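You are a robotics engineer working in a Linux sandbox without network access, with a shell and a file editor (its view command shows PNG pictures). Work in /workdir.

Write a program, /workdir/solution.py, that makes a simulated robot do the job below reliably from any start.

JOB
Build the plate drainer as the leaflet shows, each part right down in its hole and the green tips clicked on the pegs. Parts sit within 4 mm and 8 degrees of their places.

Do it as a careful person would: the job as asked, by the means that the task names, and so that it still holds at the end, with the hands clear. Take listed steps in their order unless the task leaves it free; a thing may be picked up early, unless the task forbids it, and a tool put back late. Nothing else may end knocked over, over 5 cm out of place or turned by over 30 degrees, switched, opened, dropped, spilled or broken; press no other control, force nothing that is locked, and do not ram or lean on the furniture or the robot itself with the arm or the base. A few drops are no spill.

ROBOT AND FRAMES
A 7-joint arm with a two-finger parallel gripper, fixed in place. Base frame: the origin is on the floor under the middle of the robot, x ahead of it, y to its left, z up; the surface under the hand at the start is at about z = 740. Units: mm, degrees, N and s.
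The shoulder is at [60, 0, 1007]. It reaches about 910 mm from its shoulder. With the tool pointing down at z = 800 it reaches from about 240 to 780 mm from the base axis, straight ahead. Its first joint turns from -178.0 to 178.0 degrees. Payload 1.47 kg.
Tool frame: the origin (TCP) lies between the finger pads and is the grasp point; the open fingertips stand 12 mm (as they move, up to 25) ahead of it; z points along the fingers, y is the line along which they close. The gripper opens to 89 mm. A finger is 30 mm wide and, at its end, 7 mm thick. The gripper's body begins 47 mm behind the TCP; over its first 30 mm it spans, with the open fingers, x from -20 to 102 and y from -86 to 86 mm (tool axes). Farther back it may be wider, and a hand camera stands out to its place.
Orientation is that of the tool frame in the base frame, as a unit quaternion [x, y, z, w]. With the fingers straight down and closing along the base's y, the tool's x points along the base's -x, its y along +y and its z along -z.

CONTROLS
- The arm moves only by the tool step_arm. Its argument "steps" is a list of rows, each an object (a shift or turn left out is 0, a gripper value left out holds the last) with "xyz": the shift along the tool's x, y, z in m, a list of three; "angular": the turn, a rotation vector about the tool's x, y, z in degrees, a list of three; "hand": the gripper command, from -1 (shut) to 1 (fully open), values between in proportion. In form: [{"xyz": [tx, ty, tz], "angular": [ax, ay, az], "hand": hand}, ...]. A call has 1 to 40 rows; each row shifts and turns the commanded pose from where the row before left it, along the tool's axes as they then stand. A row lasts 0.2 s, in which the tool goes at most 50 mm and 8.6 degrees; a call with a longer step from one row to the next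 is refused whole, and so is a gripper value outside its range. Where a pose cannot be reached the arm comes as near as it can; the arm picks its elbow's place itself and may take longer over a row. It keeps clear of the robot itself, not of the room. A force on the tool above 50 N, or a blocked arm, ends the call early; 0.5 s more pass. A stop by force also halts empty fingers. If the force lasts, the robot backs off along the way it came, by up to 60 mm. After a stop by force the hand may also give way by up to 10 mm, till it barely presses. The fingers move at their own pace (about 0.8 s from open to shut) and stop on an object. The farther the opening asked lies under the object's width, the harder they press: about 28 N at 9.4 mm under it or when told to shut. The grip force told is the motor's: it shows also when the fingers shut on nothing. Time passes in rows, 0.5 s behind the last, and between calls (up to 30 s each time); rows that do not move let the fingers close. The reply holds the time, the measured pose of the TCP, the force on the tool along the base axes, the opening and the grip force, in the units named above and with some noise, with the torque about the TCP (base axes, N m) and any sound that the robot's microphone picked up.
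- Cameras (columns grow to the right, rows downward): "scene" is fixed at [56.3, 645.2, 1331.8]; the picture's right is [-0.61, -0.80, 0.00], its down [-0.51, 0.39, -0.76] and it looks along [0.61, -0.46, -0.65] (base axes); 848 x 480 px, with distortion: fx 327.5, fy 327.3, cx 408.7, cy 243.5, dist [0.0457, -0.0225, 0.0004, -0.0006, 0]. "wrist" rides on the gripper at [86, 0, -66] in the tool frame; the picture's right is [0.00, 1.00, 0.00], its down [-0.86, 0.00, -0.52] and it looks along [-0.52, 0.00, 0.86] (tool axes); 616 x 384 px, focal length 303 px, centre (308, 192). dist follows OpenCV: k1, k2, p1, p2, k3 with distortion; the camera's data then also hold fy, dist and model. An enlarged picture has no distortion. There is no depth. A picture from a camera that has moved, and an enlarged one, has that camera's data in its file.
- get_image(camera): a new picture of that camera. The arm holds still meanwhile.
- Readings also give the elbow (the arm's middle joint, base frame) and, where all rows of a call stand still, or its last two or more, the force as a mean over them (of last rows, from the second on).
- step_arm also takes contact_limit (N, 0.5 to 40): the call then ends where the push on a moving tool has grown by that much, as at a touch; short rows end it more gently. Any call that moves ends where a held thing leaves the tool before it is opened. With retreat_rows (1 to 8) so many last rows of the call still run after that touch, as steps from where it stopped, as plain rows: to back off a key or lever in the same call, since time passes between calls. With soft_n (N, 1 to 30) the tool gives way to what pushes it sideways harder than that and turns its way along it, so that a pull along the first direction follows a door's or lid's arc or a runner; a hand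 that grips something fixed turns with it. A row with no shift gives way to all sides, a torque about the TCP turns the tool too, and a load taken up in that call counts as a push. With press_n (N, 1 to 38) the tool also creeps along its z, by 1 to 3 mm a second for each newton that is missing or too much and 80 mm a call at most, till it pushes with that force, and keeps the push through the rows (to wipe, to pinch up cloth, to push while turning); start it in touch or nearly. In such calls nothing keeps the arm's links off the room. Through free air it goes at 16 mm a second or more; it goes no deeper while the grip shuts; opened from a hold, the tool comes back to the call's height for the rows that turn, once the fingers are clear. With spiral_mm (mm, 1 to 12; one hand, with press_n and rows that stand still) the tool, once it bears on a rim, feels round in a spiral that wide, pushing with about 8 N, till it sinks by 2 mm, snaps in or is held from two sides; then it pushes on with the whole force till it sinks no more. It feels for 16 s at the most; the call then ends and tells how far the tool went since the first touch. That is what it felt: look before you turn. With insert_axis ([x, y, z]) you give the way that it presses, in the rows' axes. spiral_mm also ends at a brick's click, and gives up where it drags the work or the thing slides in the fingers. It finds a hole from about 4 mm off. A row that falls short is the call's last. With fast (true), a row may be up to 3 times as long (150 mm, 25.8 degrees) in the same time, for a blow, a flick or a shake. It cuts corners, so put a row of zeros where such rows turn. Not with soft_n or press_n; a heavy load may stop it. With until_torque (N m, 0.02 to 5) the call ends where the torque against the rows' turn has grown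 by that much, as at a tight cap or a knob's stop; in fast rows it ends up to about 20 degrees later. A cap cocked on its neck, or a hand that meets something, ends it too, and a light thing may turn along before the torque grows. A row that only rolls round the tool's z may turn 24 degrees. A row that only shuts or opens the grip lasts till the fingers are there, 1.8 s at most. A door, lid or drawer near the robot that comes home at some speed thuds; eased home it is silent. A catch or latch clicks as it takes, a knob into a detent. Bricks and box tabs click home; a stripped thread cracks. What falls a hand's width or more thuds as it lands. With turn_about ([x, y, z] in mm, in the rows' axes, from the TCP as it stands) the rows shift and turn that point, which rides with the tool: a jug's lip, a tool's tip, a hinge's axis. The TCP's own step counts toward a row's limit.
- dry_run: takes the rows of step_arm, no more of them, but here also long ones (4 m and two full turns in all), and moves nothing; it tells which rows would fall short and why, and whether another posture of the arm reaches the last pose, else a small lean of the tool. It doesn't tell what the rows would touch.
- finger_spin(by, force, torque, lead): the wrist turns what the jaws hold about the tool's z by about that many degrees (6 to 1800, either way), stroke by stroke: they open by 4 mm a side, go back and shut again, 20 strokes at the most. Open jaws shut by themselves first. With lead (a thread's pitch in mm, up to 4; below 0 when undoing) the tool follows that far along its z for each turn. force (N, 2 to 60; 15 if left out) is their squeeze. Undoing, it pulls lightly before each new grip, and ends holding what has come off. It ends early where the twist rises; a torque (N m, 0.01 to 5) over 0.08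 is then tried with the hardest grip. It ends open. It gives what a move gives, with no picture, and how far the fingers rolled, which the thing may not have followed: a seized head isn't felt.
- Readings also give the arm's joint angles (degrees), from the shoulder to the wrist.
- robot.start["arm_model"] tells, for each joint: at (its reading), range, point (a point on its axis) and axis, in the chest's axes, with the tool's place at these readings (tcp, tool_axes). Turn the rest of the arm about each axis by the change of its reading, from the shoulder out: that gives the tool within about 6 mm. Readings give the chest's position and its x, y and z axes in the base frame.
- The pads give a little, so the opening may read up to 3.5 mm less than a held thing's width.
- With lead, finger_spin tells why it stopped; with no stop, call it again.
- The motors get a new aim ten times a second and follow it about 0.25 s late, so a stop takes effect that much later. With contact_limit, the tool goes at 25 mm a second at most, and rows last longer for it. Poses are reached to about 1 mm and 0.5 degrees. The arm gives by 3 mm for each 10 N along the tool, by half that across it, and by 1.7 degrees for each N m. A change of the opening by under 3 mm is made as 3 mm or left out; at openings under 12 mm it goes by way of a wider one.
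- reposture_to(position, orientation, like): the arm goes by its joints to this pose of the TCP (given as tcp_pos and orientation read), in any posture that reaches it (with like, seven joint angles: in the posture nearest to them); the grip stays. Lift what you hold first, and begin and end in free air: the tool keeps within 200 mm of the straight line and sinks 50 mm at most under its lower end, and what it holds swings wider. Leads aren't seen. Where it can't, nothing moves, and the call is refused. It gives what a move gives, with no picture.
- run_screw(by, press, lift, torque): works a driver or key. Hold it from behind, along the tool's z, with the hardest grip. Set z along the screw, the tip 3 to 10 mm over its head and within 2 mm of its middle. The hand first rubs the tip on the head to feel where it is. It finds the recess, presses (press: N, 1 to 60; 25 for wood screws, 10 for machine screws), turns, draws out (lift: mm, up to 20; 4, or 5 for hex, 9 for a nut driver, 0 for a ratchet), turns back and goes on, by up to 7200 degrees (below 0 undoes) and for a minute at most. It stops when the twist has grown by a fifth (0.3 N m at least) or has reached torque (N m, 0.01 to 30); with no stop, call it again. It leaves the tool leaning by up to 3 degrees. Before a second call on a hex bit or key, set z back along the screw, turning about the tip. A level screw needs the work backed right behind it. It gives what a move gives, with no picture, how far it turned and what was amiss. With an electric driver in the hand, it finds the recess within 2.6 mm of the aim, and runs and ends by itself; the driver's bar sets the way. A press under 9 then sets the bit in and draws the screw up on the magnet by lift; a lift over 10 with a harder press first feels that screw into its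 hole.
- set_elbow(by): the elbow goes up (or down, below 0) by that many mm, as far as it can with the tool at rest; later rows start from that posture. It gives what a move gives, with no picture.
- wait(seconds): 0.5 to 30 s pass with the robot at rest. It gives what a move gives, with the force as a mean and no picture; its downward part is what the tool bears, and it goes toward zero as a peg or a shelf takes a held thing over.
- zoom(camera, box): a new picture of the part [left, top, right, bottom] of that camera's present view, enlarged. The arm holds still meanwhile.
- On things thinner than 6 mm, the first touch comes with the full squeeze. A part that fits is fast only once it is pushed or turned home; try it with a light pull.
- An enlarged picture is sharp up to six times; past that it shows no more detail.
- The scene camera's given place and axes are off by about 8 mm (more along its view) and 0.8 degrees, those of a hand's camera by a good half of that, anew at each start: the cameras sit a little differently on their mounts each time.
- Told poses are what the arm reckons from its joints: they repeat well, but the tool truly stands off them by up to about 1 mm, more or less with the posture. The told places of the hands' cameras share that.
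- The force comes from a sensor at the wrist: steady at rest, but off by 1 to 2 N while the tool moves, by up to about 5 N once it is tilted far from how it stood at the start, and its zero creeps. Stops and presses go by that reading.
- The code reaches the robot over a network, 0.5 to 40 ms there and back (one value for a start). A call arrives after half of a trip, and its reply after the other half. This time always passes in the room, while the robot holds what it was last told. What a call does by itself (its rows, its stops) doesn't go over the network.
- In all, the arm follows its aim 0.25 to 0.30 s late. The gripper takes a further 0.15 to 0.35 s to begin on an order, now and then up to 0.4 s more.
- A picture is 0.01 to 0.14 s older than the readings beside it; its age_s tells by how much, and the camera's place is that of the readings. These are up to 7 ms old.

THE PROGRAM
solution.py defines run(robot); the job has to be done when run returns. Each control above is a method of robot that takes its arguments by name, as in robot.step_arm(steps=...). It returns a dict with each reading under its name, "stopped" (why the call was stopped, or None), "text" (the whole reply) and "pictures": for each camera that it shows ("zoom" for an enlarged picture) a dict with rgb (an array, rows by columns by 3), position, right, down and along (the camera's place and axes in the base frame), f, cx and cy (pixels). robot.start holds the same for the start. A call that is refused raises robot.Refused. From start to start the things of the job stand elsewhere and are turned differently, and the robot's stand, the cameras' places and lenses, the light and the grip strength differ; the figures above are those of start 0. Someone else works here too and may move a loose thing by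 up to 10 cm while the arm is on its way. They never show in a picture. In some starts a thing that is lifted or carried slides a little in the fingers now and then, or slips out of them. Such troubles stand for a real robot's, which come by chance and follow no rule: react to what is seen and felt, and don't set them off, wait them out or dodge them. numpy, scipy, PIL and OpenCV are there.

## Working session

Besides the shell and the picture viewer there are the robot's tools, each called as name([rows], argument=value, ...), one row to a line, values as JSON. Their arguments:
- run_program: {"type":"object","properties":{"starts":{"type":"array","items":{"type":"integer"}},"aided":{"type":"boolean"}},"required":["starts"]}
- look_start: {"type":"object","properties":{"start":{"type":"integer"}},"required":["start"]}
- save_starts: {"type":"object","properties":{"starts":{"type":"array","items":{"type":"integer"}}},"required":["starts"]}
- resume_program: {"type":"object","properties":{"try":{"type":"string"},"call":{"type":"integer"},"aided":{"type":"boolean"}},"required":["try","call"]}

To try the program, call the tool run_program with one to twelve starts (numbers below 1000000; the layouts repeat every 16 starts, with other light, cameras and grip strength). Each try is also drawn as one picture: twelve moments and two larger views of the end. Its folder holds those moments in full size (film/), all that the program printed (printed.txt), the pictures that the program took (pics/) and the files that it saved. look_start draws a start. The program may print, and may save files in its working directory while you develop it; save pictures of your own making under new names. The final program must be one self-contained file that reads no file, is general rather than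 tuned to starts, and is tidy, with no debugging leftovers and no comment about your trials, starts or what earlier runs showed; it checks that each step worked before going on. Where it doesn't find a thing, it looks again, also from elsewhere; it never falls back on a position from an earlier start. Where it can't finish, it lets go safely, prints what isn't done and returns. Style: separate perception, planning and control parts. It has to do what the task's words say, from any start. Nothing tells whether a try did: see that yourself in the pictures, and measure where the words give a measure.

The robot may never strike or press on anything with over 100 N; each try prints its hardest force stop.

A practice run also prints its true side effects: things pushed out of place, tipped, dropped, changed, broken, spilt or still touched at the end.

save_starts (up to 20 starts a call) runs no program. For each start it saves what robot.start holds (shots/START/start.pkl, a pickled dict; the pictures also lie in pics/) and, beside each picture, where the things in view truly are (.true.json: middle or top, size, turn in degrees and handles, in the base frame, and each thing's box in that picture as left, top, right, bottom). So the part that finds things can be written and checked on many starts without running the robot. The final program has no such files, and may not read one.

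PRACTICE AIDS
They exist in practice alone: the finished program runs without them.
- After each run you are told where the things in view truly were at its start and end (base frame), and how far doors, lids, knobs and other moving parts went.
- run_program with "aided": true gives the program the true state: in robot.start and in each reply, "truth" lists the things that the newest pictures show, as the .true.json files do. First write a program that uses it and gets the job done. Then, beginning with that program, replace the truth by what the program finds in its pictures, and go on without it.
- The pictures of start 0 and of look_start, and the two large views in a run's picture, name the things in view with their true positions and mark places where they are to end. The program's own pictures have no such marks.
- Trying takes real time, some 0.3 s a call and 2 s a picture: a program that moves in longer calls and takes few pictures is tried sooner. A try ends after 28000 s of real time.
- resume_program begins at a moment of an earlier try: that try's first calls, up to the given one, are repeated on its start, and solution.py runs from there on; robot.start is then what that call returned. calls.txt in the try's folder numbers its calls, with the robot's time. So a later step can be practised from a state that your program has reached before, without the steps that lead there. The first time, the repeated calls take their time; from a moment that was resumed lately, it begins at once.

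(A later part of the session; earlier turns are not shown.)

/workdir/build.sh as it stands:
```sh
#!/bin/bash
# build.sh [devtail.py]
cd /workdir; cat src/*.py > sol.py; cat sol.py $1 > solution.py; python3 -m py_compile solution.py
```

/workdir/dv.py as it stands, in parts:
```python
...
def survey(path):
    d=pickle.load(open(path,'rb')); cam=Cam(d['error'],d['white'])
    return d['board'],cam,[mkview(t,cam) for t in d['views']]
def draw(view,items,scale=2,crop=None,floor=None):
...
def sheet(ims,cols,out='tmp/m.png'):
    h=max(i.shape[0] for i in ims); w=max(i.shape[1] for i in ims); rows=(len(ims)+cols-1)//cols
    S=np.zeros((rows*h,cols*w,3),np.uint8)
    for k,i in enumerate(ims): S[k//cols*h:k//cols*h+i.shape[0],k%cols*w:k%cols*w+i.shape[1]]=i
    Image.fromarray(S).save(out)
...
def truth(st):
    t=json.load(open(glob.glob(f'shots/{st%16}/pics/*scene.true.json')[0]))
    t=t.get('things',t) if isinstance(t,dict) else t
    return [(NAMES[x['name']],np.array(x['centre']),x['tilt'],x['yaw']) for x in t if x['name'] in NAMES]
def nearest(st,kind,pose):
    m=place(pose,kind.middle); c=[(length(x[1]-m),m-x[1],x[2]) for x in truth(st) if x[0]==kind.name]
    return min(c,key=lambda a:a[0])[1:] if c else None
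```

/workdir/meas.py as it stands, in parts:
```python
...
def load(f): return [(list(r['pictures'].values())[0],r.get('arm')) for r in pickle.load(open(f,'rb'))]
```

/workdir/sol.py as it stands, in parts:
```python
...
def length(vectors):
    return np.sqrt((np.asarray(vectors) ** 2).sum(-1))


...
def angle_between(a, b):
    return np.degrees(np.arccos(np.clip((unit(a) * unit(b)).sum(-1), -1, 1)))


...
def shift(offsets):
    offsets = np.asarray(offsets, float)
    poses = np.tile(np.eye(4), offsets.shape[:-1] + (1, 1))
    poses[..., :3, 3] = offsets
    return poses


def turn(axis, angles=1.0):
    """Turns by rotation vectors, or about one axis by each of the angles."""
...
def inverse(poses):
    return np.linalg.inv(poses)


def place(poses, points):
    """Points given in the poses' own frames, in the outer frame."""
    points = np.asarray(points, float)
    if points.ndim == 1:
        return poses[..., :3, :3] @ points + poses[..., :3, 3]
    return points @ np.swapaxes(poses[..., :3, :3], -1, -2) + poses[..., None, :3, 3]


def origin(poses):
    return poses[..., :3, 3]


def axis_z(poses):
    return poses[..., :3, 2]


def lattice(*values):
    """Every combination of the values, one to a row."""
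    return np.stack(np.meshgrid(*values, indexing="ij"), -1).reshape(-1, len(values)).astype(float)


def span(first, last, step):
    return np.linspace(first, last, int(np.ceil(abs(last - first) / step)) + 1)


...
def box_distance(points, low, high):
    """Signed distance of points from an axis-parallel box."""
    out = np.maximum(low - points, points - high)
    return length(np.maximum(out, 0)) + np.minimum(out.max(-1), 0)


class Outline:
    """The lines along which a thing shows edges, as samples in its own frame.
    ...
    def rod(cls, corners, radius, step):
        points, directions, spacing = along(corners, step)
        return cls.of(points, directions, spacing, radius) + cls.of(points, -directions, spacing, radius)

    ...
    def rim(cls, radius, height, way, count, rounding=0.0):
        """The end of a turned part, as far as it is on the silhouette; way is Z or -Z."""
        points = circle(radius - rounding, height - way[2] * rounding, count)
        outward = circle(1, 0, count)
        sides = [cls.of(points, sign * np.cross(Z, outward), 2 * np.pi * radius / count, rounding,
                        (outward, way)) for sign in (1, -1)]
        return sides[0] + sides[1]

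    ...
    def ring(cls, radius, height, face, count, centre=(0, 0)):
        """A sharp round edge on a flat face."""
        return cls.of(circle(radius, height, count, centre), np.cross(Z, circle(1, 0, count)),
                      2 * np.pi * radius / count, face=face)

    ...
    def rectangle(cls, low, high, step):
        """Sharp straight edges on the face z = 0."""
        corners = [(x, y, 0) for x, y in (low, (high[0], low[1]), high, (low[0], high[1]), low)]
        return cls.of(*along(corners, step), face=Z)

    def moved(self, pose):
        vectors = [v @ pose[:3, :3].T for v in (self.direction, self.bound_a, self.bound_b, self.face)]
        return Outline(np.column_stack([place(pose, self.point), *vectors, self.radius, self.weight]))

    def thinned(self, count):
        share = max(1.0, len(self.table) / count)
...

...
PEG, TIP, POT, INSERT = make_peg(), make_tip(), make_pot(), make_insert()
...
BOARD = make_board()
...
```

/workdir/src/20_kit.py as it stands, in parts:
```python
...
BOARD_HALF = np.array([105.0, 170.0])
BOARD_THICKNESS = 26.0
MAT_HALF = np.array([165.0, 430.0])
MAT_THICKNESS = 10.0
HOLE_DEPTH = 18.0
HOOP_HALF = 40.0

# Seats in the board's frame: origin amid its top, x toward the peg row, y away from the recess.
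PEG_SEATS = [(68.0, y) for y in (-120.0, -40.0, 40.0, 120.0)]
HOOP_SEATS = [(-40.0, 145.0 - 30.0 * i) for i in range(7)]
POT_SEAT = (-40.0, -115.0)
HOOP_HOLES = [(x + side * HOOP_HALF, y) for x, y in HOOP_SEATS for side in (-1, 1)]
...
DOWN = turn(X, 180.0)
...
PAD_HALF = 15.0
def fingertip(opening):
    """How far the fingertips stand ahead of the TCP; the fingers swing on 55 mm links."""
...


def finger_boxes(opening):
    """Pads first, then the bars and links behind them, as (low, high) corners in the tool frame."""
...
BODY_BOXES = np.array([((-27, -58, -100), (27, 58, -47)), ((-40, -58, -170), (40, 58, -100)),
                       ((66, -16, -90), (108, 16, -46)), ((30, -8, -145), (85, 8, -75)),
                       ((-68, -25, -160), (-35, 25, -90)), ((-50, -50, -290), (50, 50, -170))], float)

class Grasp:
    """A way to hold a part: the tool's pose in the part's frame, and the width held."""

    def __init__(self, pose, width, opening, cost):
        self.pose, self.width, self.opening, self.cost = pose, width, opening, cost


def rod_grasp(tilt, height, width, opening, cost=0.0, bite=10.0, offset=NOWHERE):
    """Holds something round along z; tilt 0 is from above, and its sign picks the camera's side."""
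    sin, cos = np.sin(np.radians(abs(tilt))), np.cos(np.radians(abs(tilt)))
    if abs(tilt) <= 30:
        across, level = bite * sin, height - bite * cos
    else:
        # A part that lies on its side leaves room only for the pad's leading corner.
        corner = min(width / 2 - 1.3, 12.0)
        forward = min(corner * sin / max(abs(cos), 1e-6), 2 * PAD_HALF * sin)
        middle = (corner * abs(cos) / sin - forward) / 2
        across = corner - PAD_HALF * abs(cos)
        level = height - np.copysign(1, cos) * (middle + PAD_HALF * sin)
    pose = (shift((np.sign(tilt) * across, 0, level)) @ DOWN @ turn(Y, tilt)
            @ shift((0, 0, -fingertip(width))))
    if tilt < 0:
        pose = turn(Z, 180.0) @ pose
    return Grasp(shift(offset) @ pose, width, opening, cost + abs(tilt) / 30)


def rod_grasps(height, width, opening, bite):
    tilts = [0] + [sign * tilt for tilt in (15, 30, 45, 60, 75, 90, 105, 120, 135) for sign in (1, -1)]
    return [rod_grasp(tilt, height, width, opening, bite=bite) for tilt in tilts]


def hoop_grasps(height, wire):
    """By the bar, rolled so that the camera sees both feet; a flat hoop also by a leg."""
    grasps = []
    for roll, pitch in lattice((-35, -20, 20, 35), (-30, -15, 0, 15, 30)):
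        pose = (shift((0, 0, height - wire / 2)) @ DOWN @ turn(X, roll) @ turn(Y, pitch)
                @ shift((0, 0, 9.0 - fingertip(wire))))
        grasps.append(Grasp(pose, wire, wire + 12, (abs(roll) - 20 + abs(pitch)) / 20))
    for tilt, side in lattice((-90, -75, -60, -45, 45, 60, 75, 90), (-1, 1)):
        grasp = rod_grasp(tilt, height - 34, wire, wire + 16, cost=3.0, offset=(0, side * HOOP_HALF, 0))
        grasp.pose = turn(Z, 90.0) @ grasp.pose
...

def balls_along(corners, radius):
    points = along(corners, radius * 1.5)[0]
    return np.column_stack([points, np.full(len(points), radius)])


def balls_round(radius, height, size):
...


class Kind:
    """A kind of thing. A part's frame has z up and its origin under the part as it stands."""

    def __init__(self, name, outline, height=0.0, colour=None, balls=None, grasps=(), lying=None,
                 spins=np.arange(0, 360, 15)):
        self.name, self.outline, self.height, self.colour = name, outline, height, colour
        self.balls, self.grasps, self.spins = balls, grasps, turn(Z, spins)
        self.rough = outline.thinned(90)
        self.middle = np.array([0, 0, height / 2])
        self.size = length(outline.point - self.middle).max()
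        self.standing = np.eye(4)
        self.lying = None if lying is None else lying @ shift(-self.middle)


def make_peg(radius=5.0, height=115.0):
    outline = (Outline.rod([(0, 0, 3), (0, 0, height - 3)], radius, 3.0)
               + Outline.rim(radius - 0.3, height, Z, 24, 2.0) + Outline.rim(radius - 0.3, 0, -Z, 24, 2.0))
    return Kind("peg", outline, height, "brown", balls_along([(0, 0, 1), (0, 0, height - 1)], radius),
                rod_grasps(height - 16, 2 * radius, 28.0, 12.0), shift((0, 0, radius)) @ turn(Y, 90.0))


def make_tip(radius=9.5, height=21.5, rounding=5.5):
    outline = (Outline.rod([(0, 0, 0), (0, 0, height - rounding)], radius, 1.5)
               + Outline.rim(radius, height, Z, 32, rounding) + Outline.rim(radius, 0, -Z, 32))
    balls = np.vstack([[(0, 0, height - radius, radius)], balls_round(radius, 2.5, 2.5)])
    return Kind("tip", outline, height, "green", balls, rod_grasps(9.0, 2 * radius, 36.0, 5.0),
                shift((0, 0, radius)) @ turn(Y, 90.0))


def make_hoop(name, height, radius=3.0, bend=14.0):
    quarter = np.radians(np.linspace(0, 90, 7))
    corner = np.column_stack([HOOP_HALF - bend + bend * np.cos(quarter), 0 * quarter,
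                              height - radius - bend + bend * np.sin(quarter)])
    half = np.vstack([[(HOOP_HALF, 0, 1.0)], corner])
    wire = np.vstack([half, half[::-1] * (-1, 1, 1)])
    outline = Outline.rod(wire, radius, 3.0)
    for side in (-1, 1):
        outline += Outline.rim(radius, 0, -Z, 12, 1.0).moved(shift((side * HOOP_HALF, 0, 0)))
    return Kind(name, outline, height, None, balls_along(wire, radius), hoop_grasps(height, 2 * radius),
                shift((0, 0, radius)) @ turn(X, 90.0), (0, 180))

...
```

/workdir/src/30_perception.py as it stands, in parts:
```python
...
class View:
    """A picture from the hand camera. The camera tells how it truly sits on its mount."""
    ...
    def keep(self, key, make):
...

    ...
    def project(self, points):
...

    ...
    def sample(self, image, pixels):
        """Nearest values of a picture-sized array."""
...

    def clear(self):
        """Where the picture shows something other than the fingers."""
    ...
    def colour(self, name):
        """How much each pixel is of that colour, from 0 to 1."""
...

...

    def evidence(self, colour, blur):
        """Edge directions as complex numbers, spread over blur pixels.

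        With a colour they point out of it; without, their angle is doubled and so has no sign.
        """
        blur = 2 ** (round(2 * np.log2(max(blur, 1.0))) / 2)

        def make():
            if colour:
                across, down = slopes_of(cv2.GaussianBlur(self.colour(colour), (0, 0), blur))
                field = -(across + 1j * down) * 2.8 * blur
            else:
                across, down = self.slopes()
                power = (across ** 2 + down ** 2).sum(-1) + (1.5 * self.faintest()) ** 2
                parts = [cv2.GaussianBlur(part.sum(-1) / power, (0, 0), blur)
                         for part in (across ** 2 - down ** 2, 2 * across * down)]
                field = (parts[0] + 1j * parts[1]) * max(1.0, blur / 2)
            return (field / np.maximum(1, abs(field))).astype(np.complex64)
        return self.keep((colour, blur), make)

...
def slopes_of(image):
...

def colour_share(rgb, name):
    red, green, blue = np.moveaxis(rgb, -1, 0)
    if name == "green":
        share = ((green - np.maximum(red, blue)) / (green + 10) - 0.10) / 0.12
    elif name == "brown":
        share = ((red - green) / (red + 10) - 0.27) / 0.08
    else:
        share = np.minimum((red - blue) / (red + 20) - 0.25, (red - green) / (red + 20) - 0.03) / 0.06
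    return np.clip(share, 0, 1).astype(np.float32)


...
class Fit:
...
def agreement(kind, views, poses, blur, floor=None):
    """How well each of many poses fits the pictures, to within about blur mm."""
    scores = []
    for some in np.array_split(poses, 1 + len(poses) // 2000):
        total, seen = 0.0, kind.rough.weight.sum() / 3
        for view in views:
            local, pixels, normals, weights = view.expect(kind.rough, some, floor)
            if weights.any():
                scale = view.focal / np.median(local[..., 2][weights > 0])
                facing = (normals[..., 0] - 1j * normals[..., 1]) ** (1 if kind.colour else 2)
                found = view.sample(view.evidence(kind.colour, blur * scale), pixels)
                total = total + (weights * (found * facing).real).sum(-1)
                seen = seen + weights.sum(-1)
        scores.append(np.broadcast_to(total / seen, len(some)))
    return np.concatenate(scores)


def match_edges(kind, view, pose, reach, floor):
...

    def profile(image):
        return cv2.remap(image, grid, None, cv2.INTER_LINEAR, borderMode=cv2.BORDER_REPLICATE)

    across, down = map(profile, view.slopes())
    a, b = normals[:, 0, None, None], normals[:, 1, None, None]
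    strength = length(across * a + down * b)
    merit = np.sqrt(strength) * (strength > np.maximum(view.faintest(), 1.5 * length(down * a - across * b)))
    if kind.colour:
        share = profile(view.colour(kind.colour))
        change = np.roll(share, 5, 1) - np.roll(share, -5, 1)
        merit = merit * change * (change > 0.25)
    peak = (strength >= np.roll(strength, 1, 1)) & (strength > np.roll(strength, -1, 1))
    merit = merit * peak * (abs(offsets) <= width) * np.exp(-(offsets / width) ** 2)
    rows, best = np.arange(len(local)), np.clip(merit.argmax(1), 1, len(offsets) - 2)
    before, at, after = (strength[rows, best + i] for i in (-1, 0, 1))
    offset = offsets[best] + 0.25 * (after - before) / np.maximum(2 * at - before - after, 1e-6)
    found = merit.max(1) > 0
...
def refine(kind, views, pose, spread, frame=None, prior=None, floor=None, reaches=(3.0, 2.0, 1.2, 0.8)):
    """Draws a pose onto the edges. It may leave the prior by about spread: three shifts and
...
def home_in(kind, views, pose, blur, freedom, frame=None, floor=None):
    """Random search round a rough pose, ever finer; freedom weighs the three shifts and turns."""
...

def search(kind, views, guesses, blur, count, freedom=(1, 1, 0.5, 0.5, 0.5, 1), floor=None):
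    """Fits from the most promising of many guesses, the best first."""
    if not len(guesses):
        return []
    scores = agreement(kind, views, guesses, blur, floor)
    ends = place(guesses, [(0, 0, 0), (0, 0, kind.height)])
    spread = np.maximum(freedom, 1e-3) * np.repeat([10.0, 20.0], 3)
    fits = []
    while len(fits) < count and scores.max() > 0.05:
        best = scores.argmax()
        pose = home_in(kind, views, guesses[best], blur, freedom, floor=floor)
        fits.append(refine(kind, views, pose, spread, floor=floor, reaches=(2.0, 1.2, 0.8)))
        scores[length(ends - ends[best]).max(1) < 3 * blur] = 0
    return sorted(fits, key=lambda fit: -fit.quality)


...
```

```bash
cd /workdir && cat > t6.py <<'EOF'
from dv import *
B,cam,vs=survey('runs/008_start0/survey.pkl')
L=pickle.load(open('runs/004_start0/log.pkl','rb'))
ims=[]
for i in (10,11):
    v=View(list(L[i]['pictures'].values())[0],cam,10.0)
    T=shift(L[i]['arm']['tcp_pos']); T[:3,:3]=Rotation.from_quat(L[i]['arm']['orientation']).as_matrix()
    p=shift(origin(T)-Z*114.9)
    for col in ('brown',None):
        PEG.colour=col
        f=refine(PEG,[v],p,(3,.7,2,1,3,1)); print(col,f.quality,origin(f.pose),axis_z(f.pose))
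    b=refine(BOARD,[v],B,(2,2,1,.05,.05,.2)); print(b.quality,place(b.pose,(68,-120,0)))
    ims+=[draw(v,[(PEG,f.pose,(0,255,0)),(BOARD,b.pose,(0,0,255))],1.5), cv2.resize(np.dstack([v.colour('brown'),v.clear()*.5,v.colour('wood')])*255,None,fx=1.5,fy=1.5).astype(np.uint8)]
    print(v.rgb[90:200:20,305:312].reshape(-1,7,3)[:,::3].tolist())
sheet(ims,2)
EOF
python3 t6.py
```

```text
brown 0.3486117306867681 [571.95  24.37 781.99] [-0.03  0.01  1.  ]
None 0.9481426764371655 [570.06  24.64 781.34] [-0.03  0.    1.  ]
0.8131797787808576 [568.63  25.31 776.05]
[[[156.0, 123.0, 78.0], [85.0, 52.0, 26.0], [71.0, 42.0, 20.0]], [[150.0, 116.0, 73.0], [74.0, 43.0, 21.0], [70.0, 41.0, 22.0]], [[130.0, 95.0, 55.0], [76.0, 46.0, 25.0], [64.0, 35.0, 18.0]], [[79.0, 55.0, 36.0], [69.0, 44.0, 25.0], [61.0, 36.0, 22.0]], [[21.0, 17.0, 14.0], [39.0, 25.0, 16.0], [31.0, 19.0, 9.0]], [[17.0, 16.0, 14.0], [4.0, 5.0, 0.0], [7.0, 5.0, 2.0]]]
brown 0.46196192725129137 [568.66  23.68 774.67] [-0.  0.  1.]
None 0.8922672895974219 [568.75  23.87 773.9 ] [-0.01  0.    1.  ]
0.8706731176205951 [568.99  25.2  776.44]
[[[77.0, 59.0, 34.0], [84.0, 63.0, 37.0], [80.0, 61.0, 35.0]], [[183.0, 148.0, 88.0], [186.0, 151.0, 90.0], [184.0, 149.0, 90.0]], [[151.0, 111.0, 63.0], [155.0, 118.0, 64.0], [158.0, 118.0, 66.0]], [[133.0, 104.0, 66.0], [28.0, 11.0, 0.0], [42.0, 29.0, 10.0]], [[169.0, 133.0, 79.0], [110.0, 73.0, 40.0], [87.0, 52.0, 27.0]], [[182.0, 147.0, 90.0], [99.0, 63.0, 29.0], [84.0, 49.0, 24.0]]]
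```

View /workdir/tmp/m.png

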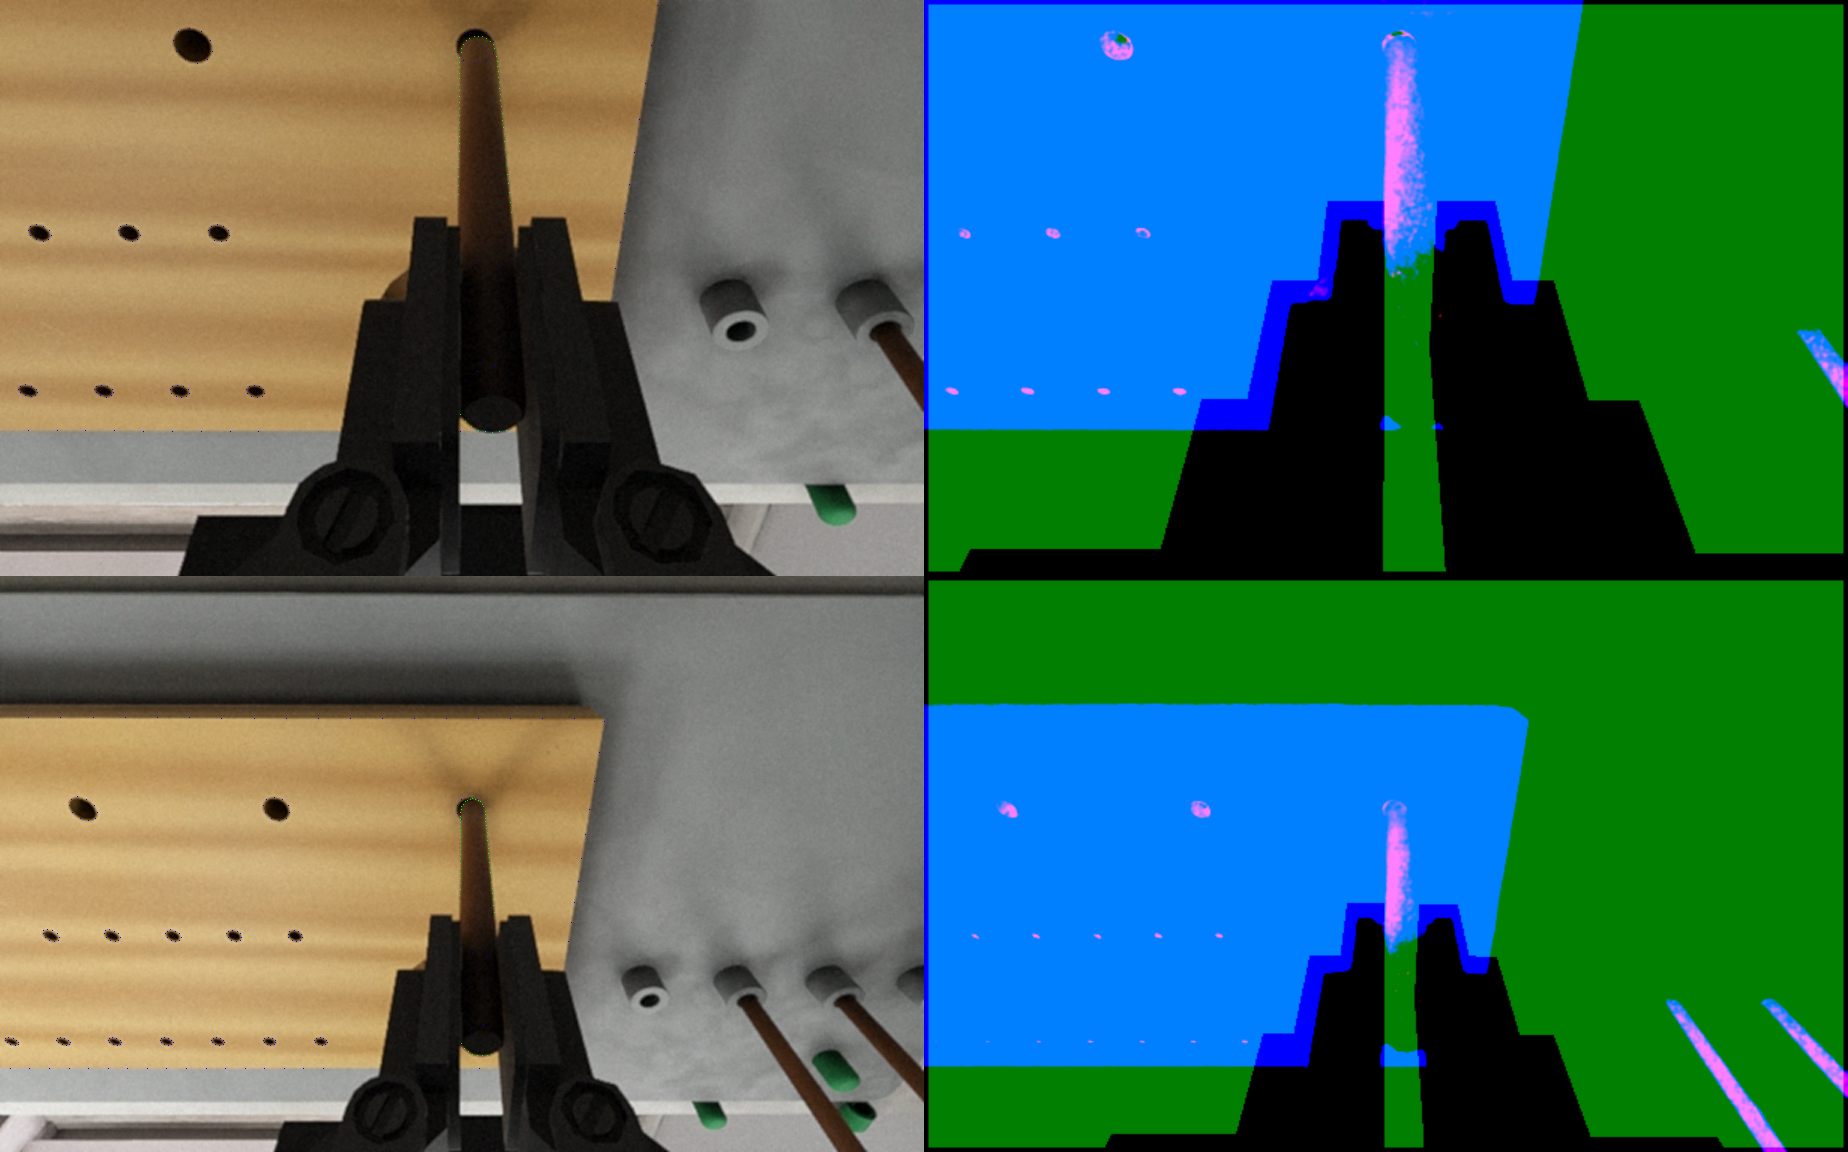

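```bash
cd /workdir && sed -n '/^def run/,$p' runs/005_start0/solution.py | cut -c1-200; cat runs/005_start0/printed.txt | cut -c1-160 | head -60
```

```text
def run(robot):
    r=robot.start; cp,cR=pose(r); rng=np.random.default_rng(0)
    def go(p,R,tag='',mm=45,extra=0,**k):
        nonlocal cp,cR,r
        r=robot.step_arm(steps=rows_to(cp,cR,np.array(p,float),R,mm)+[{}]*extra,**k); d=np.array(p)-cp; cp,cR=np.array(p,float),R
        p1,R1=pose(r)
        print(tag,np.round(d,1),'err',np.round(p1-cp,1),np.round(Rot.from_matrix(R1@cR.T).as_rotvec(degrees=True),2),r['joint angles'],r['t'])
    P=np.array([500,140,950.]);R=down(60)
    go(P,R); go(P,R,'still'); go(P,R,'still',extra=4)
    for i in range(5): go(cp+[0.3,0,0],R)
    for i in range(5): go(cp+[0,-0.3,0],R)
    for i in range(4): go(cp+rng.normal(0,.7,3),R)
    for i in range(4): go(cp+[0,0,-5],R)
    go(cp+[0,0,50],R); go(cp,R,'still')
    go(cp+[0,0,-50],R,'slow',mm=5); go(cp,R,'still')
    go(cp+[0,0,50],R,extra=3)
    go(cp+[0,0,-20],R,'cl',contact_limit=5); go(cp+[0,0,-20],R,'cl',contact_limit=5)
    for i in range(4): go(P+rng.normal(0,30,3),R); go(cp,R,'still')
 [ 61.4  28.8 -79.2] err [-0.6 -0.3  0. ] [ 0.16 -0.04  0.  ] [66.6, -1.0, -48.7, 120.6, -0.8, 59.9, -41.8] 3.8
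still [0. 0. 0.] err [-0.7 -0.2  0.1] [ 0.16 -0.04  0.  ] [66.6, -1.0, -48.7, 120.6, -0.8, 60.0, -41.8] 4.6
still [0. 0. 0.] err [-0.7 -0.2  0.1] [ 0.16 -0.04  0.  ] [66.6, -1.0, -48.7, 120.6, -0.8, 60.0, -41.8] 6.2
 [0.3 0.  0. ] err [-1.  -0.2  0.1] [ 0.16 -0.04  0.  ] [66.6, -1.0, -48.7, 120.6, -0.8, 60.0, -41.8] 7.0
 [0.3 0.  0. ] err [ 0.2 -0.3 -0.1] [ 0.16 -0.04  0.  ] [66.5, -0.5, -48.8, 120.3, -0.4, 60.0, -42.1] 7.8
 [0.3 0.  0. ] err [-0.1 -0.1  0.1] [ 0.16 -0.04  0.  ] [66.5, -0.6, -48.8, 120.3, -0.4, 60.0, -42.0] 8.6
 [0.3 0.  0. ] err [-0.4 -0.1  0. ] [ 0.16 -0.04  0.  ] [66.5, -0.6, -48.8, 120.3, -0.4, 60.0, -42.0] 9.4
 [0.3 0.  0. ] err [-0.7 -0.1  0. ] [ 0.16 -0.04  0.  ] [66.5, -0.6, -48.8, 120.3, -0.4, 60.0, -42.1] 10.2
 [ 0.  -0.3  0. ] err [-0.  -0.7  0. ] [ 0.16 -0.04 -0.1 ] [66.4, -0.4, -48.9, 120.2, -0.3, 60.0, -42.3] 11.0
 [ 0.  -0.3  0. ] err [-0.  -0.2  0.1] [ 0.16 -0.04  0.  ] [66.4, -0.4, -48.8, 120.2, -0.3, 60.0, -42.3] 11.8
 [ 0.  -0.3  0. ] err [-0.   0.1  0.1] [ 0.16 -0.04  0.  ] [66.4, -0.4, -48.8, 120.2, -0.3, 60.0, -42.3] 12.6
 [ 0.  -0.3  0. ] err [-0.   0.4  0. ] [ 0.16 -0.04  0.  ] [66.4, -0.4, -48.8, 120.2, -0.3, 60.0, -42.3] 13.4
 [ 0.  -0.3  0. ] err [ 0.1 -0.6  0. ] [ 0.16 -0.04 -0.1 ] [66.3, -0.5, -48.9, 120.2, -0.3, 60.0, -42.4] 14.2
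 [ 0.1 -0.1  0.4] err [ 0.  -0.3 -0.4] [ 0.16 -0.04  0.  ] [66.3, -0.5, -48.9, 120.2, -0.3, 60.0, -42.4] 14.9
 [ 0.1 -0.4  0.3] err [-0.1 -0.   0.4] [ 0.16 -0.04  0.  ] [66.3, -0.6, -48.9, 120.1, -0.4, 60.2, -42.3] 15.7
 [ 0.9  0.7 -0.5] err [ 0.5 -0.9 -0.1] [ 0.16 -0.04 -0.1 ] [66.2, -0.1, -48.9, 119.9, 0.0, 60.1, -42.7] 16.5
 [-0.9 -0.4  0. ] err [ 0.  -0.2  0.1] [ 0.16 -0.04  0.  ] [66.3, -0.5, -48.8, 120.2, -0.3, 60.0, -42.4] 17.3
 [ 0.  0. -5.] err [ 0.3 -0.4 -0.1] [ 0.16 -0.04 -0.1 ] [66.1, 0.0, -48.8, 120.6, 0.1, 59.3, -42.7] 18.1
 [ 0.  0. -5.] err [ 0.5 -0.2  0.3] [ 0.16 -0.04 -0.1 ] [66.0, 0.5, -48.8, 121.1, 0.6, 58.5, -43.1] 18.9
 [ 0.  0. -5.] err [-0.1 -1.   0.1] [ 0.16 -0.04  0.  ] [65.8, 0.9, -48.8, 121.7, 0.8, 57.7, -43.3] 19.7
 [ 0.  0. -5.] err [ 0.2 -0.7 -0.2] [ 0.16 -0.04  0.  ] [65.7, 1.5, -48.7, 122.2, 1.4, 56.8, -43.7] 20.5
 [ 0.  0. 50.] err [-0.1 -0.1 -0.3] [ 0.16 -0.04  0.  ] [65.3, -2.7, -47.2, 116.9, -2.1, 64.8, -41.0] 21.5
still [0. 0. 0.] err [ 0.3 -0.4  0.2] [ 0.16 -0.04  0.  ] [65.3, -2.6, -47.3, 116.7, -2.0, 65.0, -41.0] 22.3
slow [  0.   0. -50.] err [ 0.  -1.  -0.3] [ 0.16 -0.04  0.  ] [64.0, 1.4, -47.1, 122.2, 1.3, 56.8, -43.7] 24.9
still [0. 0. 0.] err [ 0.  -0.9 -0. ] [ 0.16 -0.04  0.  ] [64.1, 1.3, -47.1, 122.2, 1.2, 56.8, -43.6] 25.7
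 [ 0.  0. 50.] err [ 0.  -0.6  0.1] [ 0.16 -0.04  0.  ] [63.7, -2.6, -45.7, 116.8, -2.0, 65.0, -41.1] 27.3
cl [  0.   0. -20.] err [ 0.  -0.4 -0. ] [ 0.16 -0.04  0.  ] [63.3, -1.2, -45.7, 119.1, -0.9, 61.7, -42.0] 28.8
cl [  0.   0. -20.] err [ 0.4 -0.6 -0. ] [ 0.16 -0.04 -0.1 ] [62.7, 0.5, -45.6, 121.1, 0.5, 58.5, -43.0] 30.2
 [-71.4  -4.8 -27.6] err [-0.1  0.2  0.5] [ 0.11 -0.2   0.  ] [61.5, -14.2, -40.2, 137.7, -11.3, 53.5, -31.2] 31.2
still [0. 0. 0.] err [ 0.6  0.2 -0.4] [ 0.16 -0.04  0.  ] [61.5, -13.9, -40.4, 137.6, -11.0, 53.5, -31.4] 32.1
 [47.8 -9.8 27.9] err [-0.3 -1.2  0.2] [ 0.1   0.06 -0.1 ] [61.4, -6.6, -43.9, 126.7, -5.3, 58.1, -39.4] 33.1
still [0. 0. 0.] err [ 0.5 -0.4 -0. ] [ 0.16 -0.04  0.  ] [61.4, -6.6, -43.8, 126.7, -5.3, 58.1, -39.4] 33.9
 [34.3 47.6  5.6] err [-0.  -0.3  0.1] [ 0.   0.  -0.1] [62.1, 5.2, -42.6, 115.9, 4.0, 60.3, -42.2] 34.9
still [0. 0. 0.] err [ 0.2 -0.4 -0.3] [ 0.16 -0.04  0.  ] [62.1, 5.2, -42.6, 116.0, 4.1, 60.2, -42.3] 35.7
 [ 28.6 -51.2  14.4] err [ 0.4  0.2 -0.3] [0.1  0.06 0.  ] [56.6, 7.4, -44.6, 111.6, 6.0, 63.2, -50.5] 36.7
still [0. 0. 0.] err [ 0.5 -0.1 -0.1] [ 0.16 -0.04  0.  ] [56.6, 7.4, -44.6, 111.6, 5.9, 63.1, -50.4] 37.5
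```

```bash
cd /workdir
python3 - <<'EOF'
p='src/20_kit.py'; s=open(p).read()
s=s.replace("MAT_HALF = np.array([165.0, 430.0])","MAT_HALF = np.array([165.0, 440.0])")
a=s.index('class Grasp:'); b=s.index('def balls_along')
s=s[:a]+'''class Grasp:
    """A way to hold a part: the tool's pose in the part's frame, the width held and the
    opening with which the fingers come and go."""

    def __init__(self, pose, width, opening, cost):
        self.pose, self.width, self.opening, self.cost = pose, width, opening, cost


def end_grasps(level, width, opening, sideways=(0,)):
    """Hold something round along z from above, with the fingertips down to level."""
    return [Grasp(shift((0, 0, level)) @ DOWN @ turn(Y, tilt) @ shift((aside, 0, -fingertip(width))), width,
                  opening, abs(tilt) / 30 + abs(aside) / 10) for tilt, aside in lattice((0, -15, 15, -30, 30), sideways)]


def side_grasps(level, width, opening, depth, cost=0.0):
    """Hold something round along z about level, the pads' leading corner depth past its axis.
    The tool is tilted from the z axis, with its camera to either side."""
    grasps = []
    for tilt, flip in lattice((45, 60, 75, 90, 105, 120, 135, 150), (0, 180)):
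        sin, cos = np.sin(np.radians(tilt)), np.cos(np.radians(tilt))
        # The axis crosses the pad from its leading side edge to its end, or to its other side edge.
        start = depth * cos / sin
        end = -np.copysign(min(depth * sin / max(abs(cos), 1e-6), 2 * PAD_HALF / sin - abs(start)), cos)
        corner = np.array([-depth, 0, level - (start + end) / 2])
        pad_end = corner + np.copysign(PAD_HALF, cos) * np.array([cos, 0, -sin])
        pose = shift(pad_end) @ DOWN @ turn(Y, -tilt) @ turn(Z, flip) @ shift((0, 0, -fingertip(width)))
        grasps.append(Grasp(pose, width, opening, cost + tilt / 30))
    return grasps


def hoop_grasps(height, wire):
    """By the bar, rolled so that the camera sees both feet; a flat hoop also by a leg."""
    grasps = []
    for roll, pitch in lattice((-35, -20, 20, 35), (-30, -15, 0, 15, 30)):
        pose = (shift((0, 0, height - wire / 2)) @ DOWN @ turn(X, roll) @ turn(Y, pitch)
                @ shift((0, 0, 9.0 - fingertip(wire))))
        grasps.append(Grasp(pose, wire, wire + 12, (abs(roll) - 20 + abs(pitch)) / 20))
    for side in (-1, 1):
        for grasp in side_grasps(height - 30, wire, wire + 16, wire / 2 - 0.8, cost=3.0):
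            grasp.pose = shift((side * HOOP_HALF, 0, 0)) @ turn(Z, 90.0) @ grasp.pose
            grasps.append(grasp)
    return grasps


'''+s[b:]
a=s.index('class Kind:')
s=s[:a]+'''class Kind:
    """A kind of thing. A part's frame has z up and its origin under the part as it stands.

    Its outline is for seeing it and its balls for keeping clear of it. The marks are heights on
    its axis at which it has its colour; its stances are the ways it can rest on a level top.
    """

    def __init__(self, name, outline, height=0.0, balls=None, grasps=(), lying=None, colour=None, marks=(),
                 spins=np.arange(0, 360, 15), feet=((0, 0, 0),)):
        self.name, self.outline, self.height, self.balls = name, outline, height, balls
        self.colour, self.marks = colour, np.outer(marks, Z)
        self.spins, self.feet = turn(Z, spins), np.array(feet, float)
        self.round = len(spins) > 2
        self.rough = outline.thinned(90)
        self.middle = np.array([0, 0, height / 2])
        self.size = length(outline.point - self.middle).max()
        self.standing = np.eye(4)
        self.lying = None if lying is None else lying @ shift(-self.middle)
        self.grasps = sorted(filter(self.fits_hand, grasps), key=lambda grasp: grasp.cost)

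    def fits_hand(self, grasp):
        centres = place(inverse(grasp.pose), self.balls[:, :3])
        return all((box_distance(centres, low, high) > self.balls[:, 3] + margin).all()
                   for boxes, margin in ((BODY_BOXES, 4.0), (finger_boxes(grasp.width), -0.8))
                   for low, high in boxes)


def make_peg(radius=5.0, height=115.0):
    outline = (Outline.rod([(0, 0, 3), (0, 0, height - 3)], radius, 3.0)
               + Outline.rim(radius - 0.3, height, Z, 24, 2.0) + Outline.rim(radius - 0.3, 0, -Z, 24, 2.0))
    grasps = end_grasps(height - 28, 2 * radius, 28.0) + side_grasps(height - 25, 2 * radius, 28.0, radius - 1.0)
    return Kind("peg", outline, height, balls_along([(0, 0, 1), (0, 0, height - 1)], radius), grasps,
                shift((0, 0, radius)) @ turn(Y, 90.0), "wood", (35, 70, 105))


def make_tip(radius=9.5, height=21.5, rounding=5.5):
    outline = (Outline.rod([(0, 0, 0), (0, 0, height - rounding)], radius, 1.5)
               + Outline.rim(radius, height, Z, 32, rounding) + Outline.rim(radius, 0, -Z, 32))
    balls = np.vstack([[(0, 0, height - radius, radius)], balls_round(radius, 2.5, 2.5)])
    grasps = end_grasps(5.0, 2 * radius, 36.0, (0, -8, 8)) + side_grasps(9.0, 2 * radius, 36.0, radius - 2.0)
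    return Kind("tip", outline, height, balls, grasps, shift((0, 0, radius)) @ turn(Y, 90.0), "green", (6, 15))


def make_hoop(name, height, radius=3.0, bend=14.0):
    quarter = np.radians(np.linspace(0, 90, 7))
    corner = np.column_stack([HOOP_HALF - bend + bend * np.cos(quarter), 0 * quarter,
                              height - radius - bend + bend * np.sin(quarter)])
    half = np.vstack([[(HOOP_HALF, 0, 1.0)], corner])
    wire = np.vstack([half, half[::-1] * (-1, 1, 1)])
    outline, feet = Outline.rod(wire, radius, 3.0), [(-HOOP_HALF, 0, 0), (HOOP_HALF, 0, 0)]
    for foot in feet:
        outline += Outline.rim(radius, 0, -Z, 12, 1.0).moved(shift(foot))
    return Kind(name, outline, height, balls_along(wire, radius), hoop_grasps(height, 2 * radius),
                shift((0, 0, radius)) @ turn(X, 90.0), spins=(0, 180), feet=feet)


def make_pot(radius=29.0, height=95.0, wall=3.0):
    outline = (Outline.rod([(0, 0, 3), (0, 0, height)], radius, 4.0) + Outline.rim(radius, 0, -Z, 40, 2.5)
               + Outline.rim(radius, height, Z, 40) + Outline.ring(radius - wall, height, Z, 32))
    balls = [balls_round(radius, level, 3.0) for level in (3.0, height - 3)]
    balls += [balls_round(radius, level, 5.0) for level in span(14, height - 14, 12)]
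    grasps = (end_grasps(height - 32, 2 * radius, 82.0) + side_grasps(height - 25, 2 * radius, 82.0, 14.0)
              + side_grasps(28.0, 2 * radius, 82.0, 14.0, cost=2.0))
    return Kind("pot", outline, height, np.vstack(balls), grasps, shift((0, 0, radius)) @ turn(Y, 90.0))


def make_insert(radius=24.5, height=118.0, stem=3.5, knob=8.0, neck=98.0, disc=3.0):
    outline = (Outline.rim(radius, 0, -Z, 40) + Outline.rim(radius, disc, Z, 40)
               + Outline.rod([(0, 0, 25), (0, 0, neck - 5)], stem, 4.0) + Outline.rim(knob, neck, -Z, 20, 2.0)
               + Outline.rod([(0, 0, neck + 2), (0, 0, height - 3)], knob, 3.0)
               + Outline.rim(knob, height, Z, 20, 3.0))
    balls = np.vstack([balls_round(radius, 3.0, 3.0), balls_along([(0, 0, 3), (0, 0, neck)], stem),
                       [(0, 0, neck + knob, knob), (0, 0, height - knob, knob)]])
    grasps = (end_grasps(neck + 2, 2 * knob, 40.0) + side_grasps(height - 10, 2 * knob, 40.0, knob - 2.0)
              + side_grasps(50.0, 2 * stem, 32.0, 9.0, cost=2.0))
    droop = np.degrees(np.arcsin((radius - knob) / (height - 5)))
    return Kind("insert", outline, height, balls, grasps,
                shift((0, 0, (radius + knob) / 2 - 0.3)) @ turn(Y, 90.0 + droop), "green", (2, height - 10))


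def make_board():
    outline = Outline.rectangle(-BOARD_HALF, BOARD_HALF, 12.0) + Outline.ring(29.3, 0, Z, 24, POT_SEAT)
    for centres, radius in ((HOOP_HOLES, 3.6), (PEG_SEATS, 5.4)):
        for centre in centres:
            outline += Outline.ring(radius, 0, Z, 10, centre)
    return Kind("board", outline)


PEG, TIP, POT, INSERT = make_peg(), make_tip(), make_pot(), make_insert()
TALL_HOOP, LOW_HOOP = make_hoop("tall hoop", 108.0), make_hoop("low hoop", 76.0)
KIT = {PEG: 4, INSERT: 1, POT: 1, TIP: 4, TALL_HOOP: 4, LOW_HOOP: 3}
BOARD = make_board()
MAT = Kind("mat", Outline.rectangle(-MAT_HALF, MAT_HALF, 20.0))
LEAFLET = Kind("leaflet", Outline.rectangle((-LEAFLET_HALF, 0), (LEAFLET_HALF, LEAFLET_HEIGHT), 15.0))


class Seat:
    """A place for a part. Its mouth lies on the board or on the part in the host seat; the part
    goes in by depth and is pushed home with force."""

    def __init__(self, name, kind, mouth, depth, force, host=None):
        self.name, self.kind, self.mouth, self.depth, self.force, self.host = name, kind, mouth, depth, force, host
        self.part = None


def leaflet_steps():
    """The seats, in the leaflet's order."""
    pegs = [Seat(f"peg {i + 1}", PEG, (*spot, 0), HOLE_DEPTH, 8.0) for i, spot in enumerate(PEG_SEATS[::-1])]
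    tips = [Seat(f"tip {i + 1}", TIP, (0, 0, PEG.height), 15.0, 22.0, peg) for i, peg in enumerate(pegs)]
    hoops = [Seat(f"hoop {i + 1}", TALL_HOOP if i < 4 else LOW_HOOP, (*spot, 0), HOLE_DEPTH, 8.0)
             for i, spot in enumerate(HOOP_SEATS)]
    pot = Seat("pot", POT, (*POT_SEAT, 0), HOLE_DEPTH, 8.0)
    return pegs + tips + hoops + [pot, Seat("insert", INSERT, (0, 0, POT.height), POT.height - 3, 4.0, pot)]


'''
s=s.replace("HOOP_HALF = 40.0\n","HOOP_HALF = 40.0\nHOLDER_HEIGHT = 16.0\nLEAFLET_HALF, LEAFLET_HEIGHT, LEAFLET_SLOPE = 210.0, 297.0, 60.0\n")
open(p,'w').write(s)

p='src/30_perception.py'; s=open(p).read()
s=s.replace('''    elif name == "brown":
        share = ((red - green) / (red + 10) - 0.27) / 0.08
''','')
s=s.replace('''    def evidence(self, colour, blur):
        """Edge directions as complex numbers, spread over blur pixels.

        With a colour they point out of it; without, their angle is doubled and so has no sign.
''','''    def evidence(self, green, blur):
        """Edge directions as complex numbers, spread over blur pixels.

        Those of green things point out of them; else their angle is doubled and so has no sign.
''').replace('''            if colour:
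                across, down = slopes_of(cv2.GaussianBlur(self.colour(colour), (0, 0), blur))''','''            if green:
                across, down = slopes_of(cv2.GaussianBlur(self.colour("green"), (0, 0), blur))''').replace("self.keep((colour, blur), make)","self.keep((green, blur), make)")
s=s.replace('''    scores = []
    for some in''','''    scores, green = [], kind.colour == "green"
    for some in''').replace("(1 if kind.colour else 2)","(1 if green else 2)").replace("view.evidence(kind.colour, blur","view.evidence(green, blur")
s=s.replace('''    if kind.colour:
        share = profile(view.colour(kind.colour))''','''    if kind.colour == "green":
        share = profile(view.colour("green"))''')
a=s.index('def search(')
s=s[:a]+'''def best_fit(kind, views, guesses, blur, spread, floor=None, reaches=(2.0, 1.2, 0.8)):
    """The fit from the most promising of many guesses."""
    pose = guesses[agreement(kind, views, guesses, blur, floor).argmax()]
    freedom = np.minimum(1, np.array(spread) / (6, 6, 6, 8, 8, 8))
    return refine(kind, views, home_in(kind, views, pose, blur, freedom, floor=floor), spread, prior=pose,
                  floor=floor, reaches=reaches)


def in_colour(kind, views, points, slack):
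    """Which points lie in the kind's colour, give or take slack mm, in most views that show them."""
    hits, seen = np.zeros(points.shape[:-1]), np.zeros(points.shape[:-1])
    for view in views:
        size = 2 * int(slack * view.focal / np.median(length(points - origin(view.pose))) + 0.5) + 1
        pixels = view.project(points)
        shown = view.sample(view.clear(), pixels)
        hits += shown * (view.sample(cv2.dilate(view.colour(kind.colour), np.ones((size, size))), pixels) > 0.5)
        seen += shown
    return (hits >= min(2, len(views))) & (hits > 0.6 * seen)


def resting_poses(kind, views, spots, stance, yaws):
    """The ways the part may rest at the spots, as far as its colour allows."""
    if kind.colour and len(spots):
        spots = spots[in_colour(kind, views, spots + place(stance, kind.middle), 4.0)]
    poses = (shift(spots)[:, None] @ turn(Z, yaws) @ stance).reshape(-1, 4, 4)
    if kind.colour and len(poses):
        poses = poses[in_colour(kind, views, place(poses, kind.marks), 4.0).all(1)]
    return poses


def discover(kind, views, guesses, blur, count, floor=None):
    """Fits at the most promising places among many guesses, the best first. At each place, the
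    different ways to lie or stand compete."""
    if not len(guesses):
        return []
    scores, middles, axes = agreement(kind, views, guesses, blur, floor), place(guesses, kind.middle), axis_z(guesses)
    spread = (8, 8, 1.0, 2, 2, 15) if kind.round else (8, 8, 1.0, 4, 4, 8)
    fits = []
    while len(fits) < count and scores.max() > 0.1:
        near = length(middles - middles[scores.argmax()]) < max(14.0, 3 * blur)
        enough, rivals = 0.6 * scores.max(), []
        open_ = near.copy()
        while len(rivals) < 4 and (open_ & (scores > enough)).any():
            best = np.where(open_, scores, -1).argmax()
            rivals.append(best_fit(kind, views, guesses[best][None], blur, spread, floor))
            open_ &= angle_between(axes, axes[best]) > 50
        fits.append(max(rivals, key=lambda fit: fit.quality))
        scores[near] = 0
    return sorted(fits, key=lambda fit: -fit.quality)


def find_mat(views, board):
    guesses = board @ shift(lattice(span(-64, 64, 8), span(-80, 80, 8), [-BOARD_THICKNESS]))
    return best_fit(MAT, views, guesses, 6.0, (10, 10, 0.1, 0.01, 0.01, 1), reaches=(8, 5, 3, 2))


def find_leaflet(views, board):
    places = lattice(span(130, 270, 14), span(-160, 160, 16), [-BOARD_THICKNESS - 5], span(-110, -70, 5))
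    guesses = board @ shift(places[:, :3]) @ turn(Z, places[:, 3]) @ turn(X, LEAFLET_SLOPE)
    return best_fit(LEAFLET, views, guesses, 8.0, (12, 12, 1, 1, 1, 5), reaches=(8, 5, 3, 2))


'''
open(p,'w').write(s)
EOF
./build.sh; cat > t7.py <<'EOF'
from dv import *
# contact of the axis with the pad for each grasp
for kind in (PEG,TIP,POT,INSERT):
    print(kind.name,len(kind.grasps))
    for g in kind.grasps:
        z=np.arange(0,kind.height,.5); P=place(inverse(g.pose),np.outer(z,Z)); lo,hi=finger_boxes(g.width)[0]
        on=z[(P[:,0]>lo[0])&(P[:,0]<hi[0])&(P[:,2]>lo[2])&(P[:,2]<hi[2])]
        c=place(g.pose,lattice((lo[0],hi[0]),(0,),(hi[2],)))
        if g.pose[0,0]*np.sign(g.pose[2,2]-1e-6)<=0 or 1: print(' (%d %s|%s x%.0f z%.0f)'%(round(angle_between(axis_z(g.pose),-Z)),on.min() if len(on) else None,on.max() if len(on) else None,c[:,0].min(),c[:,2].min()),end='')
    print()
print(len(TALL_HOOP.grasps),len(LOW_HOOP.grasps))
EOF
python3 t7.py
```

```text
peg 20
 (0 87.5|114.5 x-15 z87) (15 87.5|114.5 x-14 z83) (15 87.5|114.5 x-14 z83) (30 87.5|114.5 x-13 z80) (30 87.5|114.5 x-13 z80) (45 86.0|94.0 x-4 z69) (45 86.0|94.0 x-4 z69) (60 85.5|94.5 x-4 z66) (60 85.5|94.5 x-4 z66) (75 82.5|98.0 x-4 z68) (75 82.5|98.0 x-4 z68) (90 75.5|104.5 x-4 z75) (90 75.5|104.5 x-4 z75) (105 82.5|97.5 x-4 z83) (105 82.5|97.5 x-4 z83) (120 85.5|94.5 x-4 z88) (120 85.5|94.5 x-4 z88) (135 86.0|93.5 x-4 z90) (150 85.5|94.5 x-4 z92) (150 85.5|94.5 x-4 z92)
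tip 31
 (0 5.5|21.0 x-15 z5) (15 5.5|21.0 x-14 z1) (15 5.5|21.0 x-14 z1) (0 5.5|21.0 x-23 z5) (0 5.5|21.0 x-7 z5) (30 5.5|21.0 x-13 z-2) (30 5.5|21.0 x-13 z-2) (15 5.5|21.0 x-22 z3) (15 5.5|21.0 x-7 z-1) (15 5.5|21.0 x-22 z-1) (15 5.5|21.0 x-7 z3) (45 2.0|16.0 x-7 z-12) (45 2.0|16.0 x-7 z-12) (30 5.5|21.0 x-20 z2) (30 5.5|19.0 x-6 z-6) (30 5.5|19.0 x-20 z-6) (30 5.5|21.0 x-6 z2) (60 0.5|17.5 x-8 z-13) (60 0.5|17.5 x-8 z-13) (75 0.0|21.0 x-8 z-7) (75 0.0|21.0 x-8 z-7) (90 0.0|21.0 x-8 z-6) (90 0.0|21.0 x-8 z-6) (105 0.0|21.0 x-8 z-4) (105 0.0|21.0 x-8 z-4) (120 0.5|17.5 x-8 z5) (120 0.5|17.5 x-8 z5) (135 1.5|16.0 x-8 z9) (135 1.5|16.0 x-8 z9) (150 0.5|17.5 x-8 z13) (150 0.5|17.5 x-8 z13)
pot 31
 (0 63.0|94.5 x-15 z63) (15 63.0|94.5 x-14 z59) (15 63.0|94.5 x-14 z59) (30 63.5|93.0 x-13 z56) (30 63.5|93.0 x-13 z56) (45 56.0|84.0 x-14 z49) (45 56.0|84.0 x-14 z49) (60 54.0|86.0 x-14 z52) (60 54.0|86.0 x-14 z52) (75 54.5|85.5 x-14 z53) (75 54.5|85.5 x-14 z53) (90 55.5|84.5 x-14 z55) (90 55.5|84.5 x-14 z55) (105 54.5|85.5 x-14 z58) (105 54.5|85.5 x-14 z58) (120 54.0|86.0 x-14 z62) (120 54.0|86.0 x-14 z62) (60 12.0|44.0 x-14 z10) (60 12.0|44.0 x-14 z10) (75 12.5|43.5 x-14 z11) (75 12.5|43.5 x-14 z11) (90 13.5|43.0 x-14 z13) (90 13.5|43.0 x-14 z13) (105 12.5|43.5 x-14 z16) (105 12.5|43.5 x-14 z16) (120 12.0|44.0 x-14 z20) (120 12.0|44.0 x-14 z20) (135 14.5|42.0 x-14 z28) (135 14.5|42.0 x-14 z28) (150 12.0|44.0 x-14 z36) (150 12.0|44.0 x-14 z36)
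insert 32
 (0 100.5|117.5 x-15 z100) (15 100.5|117.5 x-14 z96) (15 100.5|117.5 x-14 z96) (30 100.5|117.5 x-13 z92) (30 100.5|117.5 x-13 z92) (45 102.0|113.5 x-6 z87) (45 102.0|113.5 x-6 z87) (60 101.5|114.5 x-6 z85) (60 101.5|114.5 x-6 z85) (75 96.5|117.5 x-6 z89) (75 96.5|117.5 x-6 z89) (90 93.5|117.5 x-6 z93) (90 93.5|117.5 x-6 z93) (105 96.5|117.5 x-6 z98) (105 96.5|117.5 x-6 z98) (45 41.5|58.5 x-9 z29) (45 41.5|58.5 x-9 z29) (120 101.5|114.5 x-6 z105) (60 40.0|60.0 x-9 z29) (60 40.0|60.0 x-9 z29) (135 102.5|114.0 x-6 z108) (75 34.5|65.5 x-9 z34) (75 34.5|65.5 x-9 z34) (150 101.5|114.5 x-6 z111) (90 35.5|64.5 x-9 z35) (90 35.5|64.5 x-9 z35) (105 34.5|65.5 x-9 z37) (105 34.5|65.5 x-9 z37) (120 40.0|60.0 x-9 z45) (120 40.0|60.0 x-9 z45) (135 41.5|59.0 x-9 z50) (135 41.5|59.0 x-9 z50)
52 52
```

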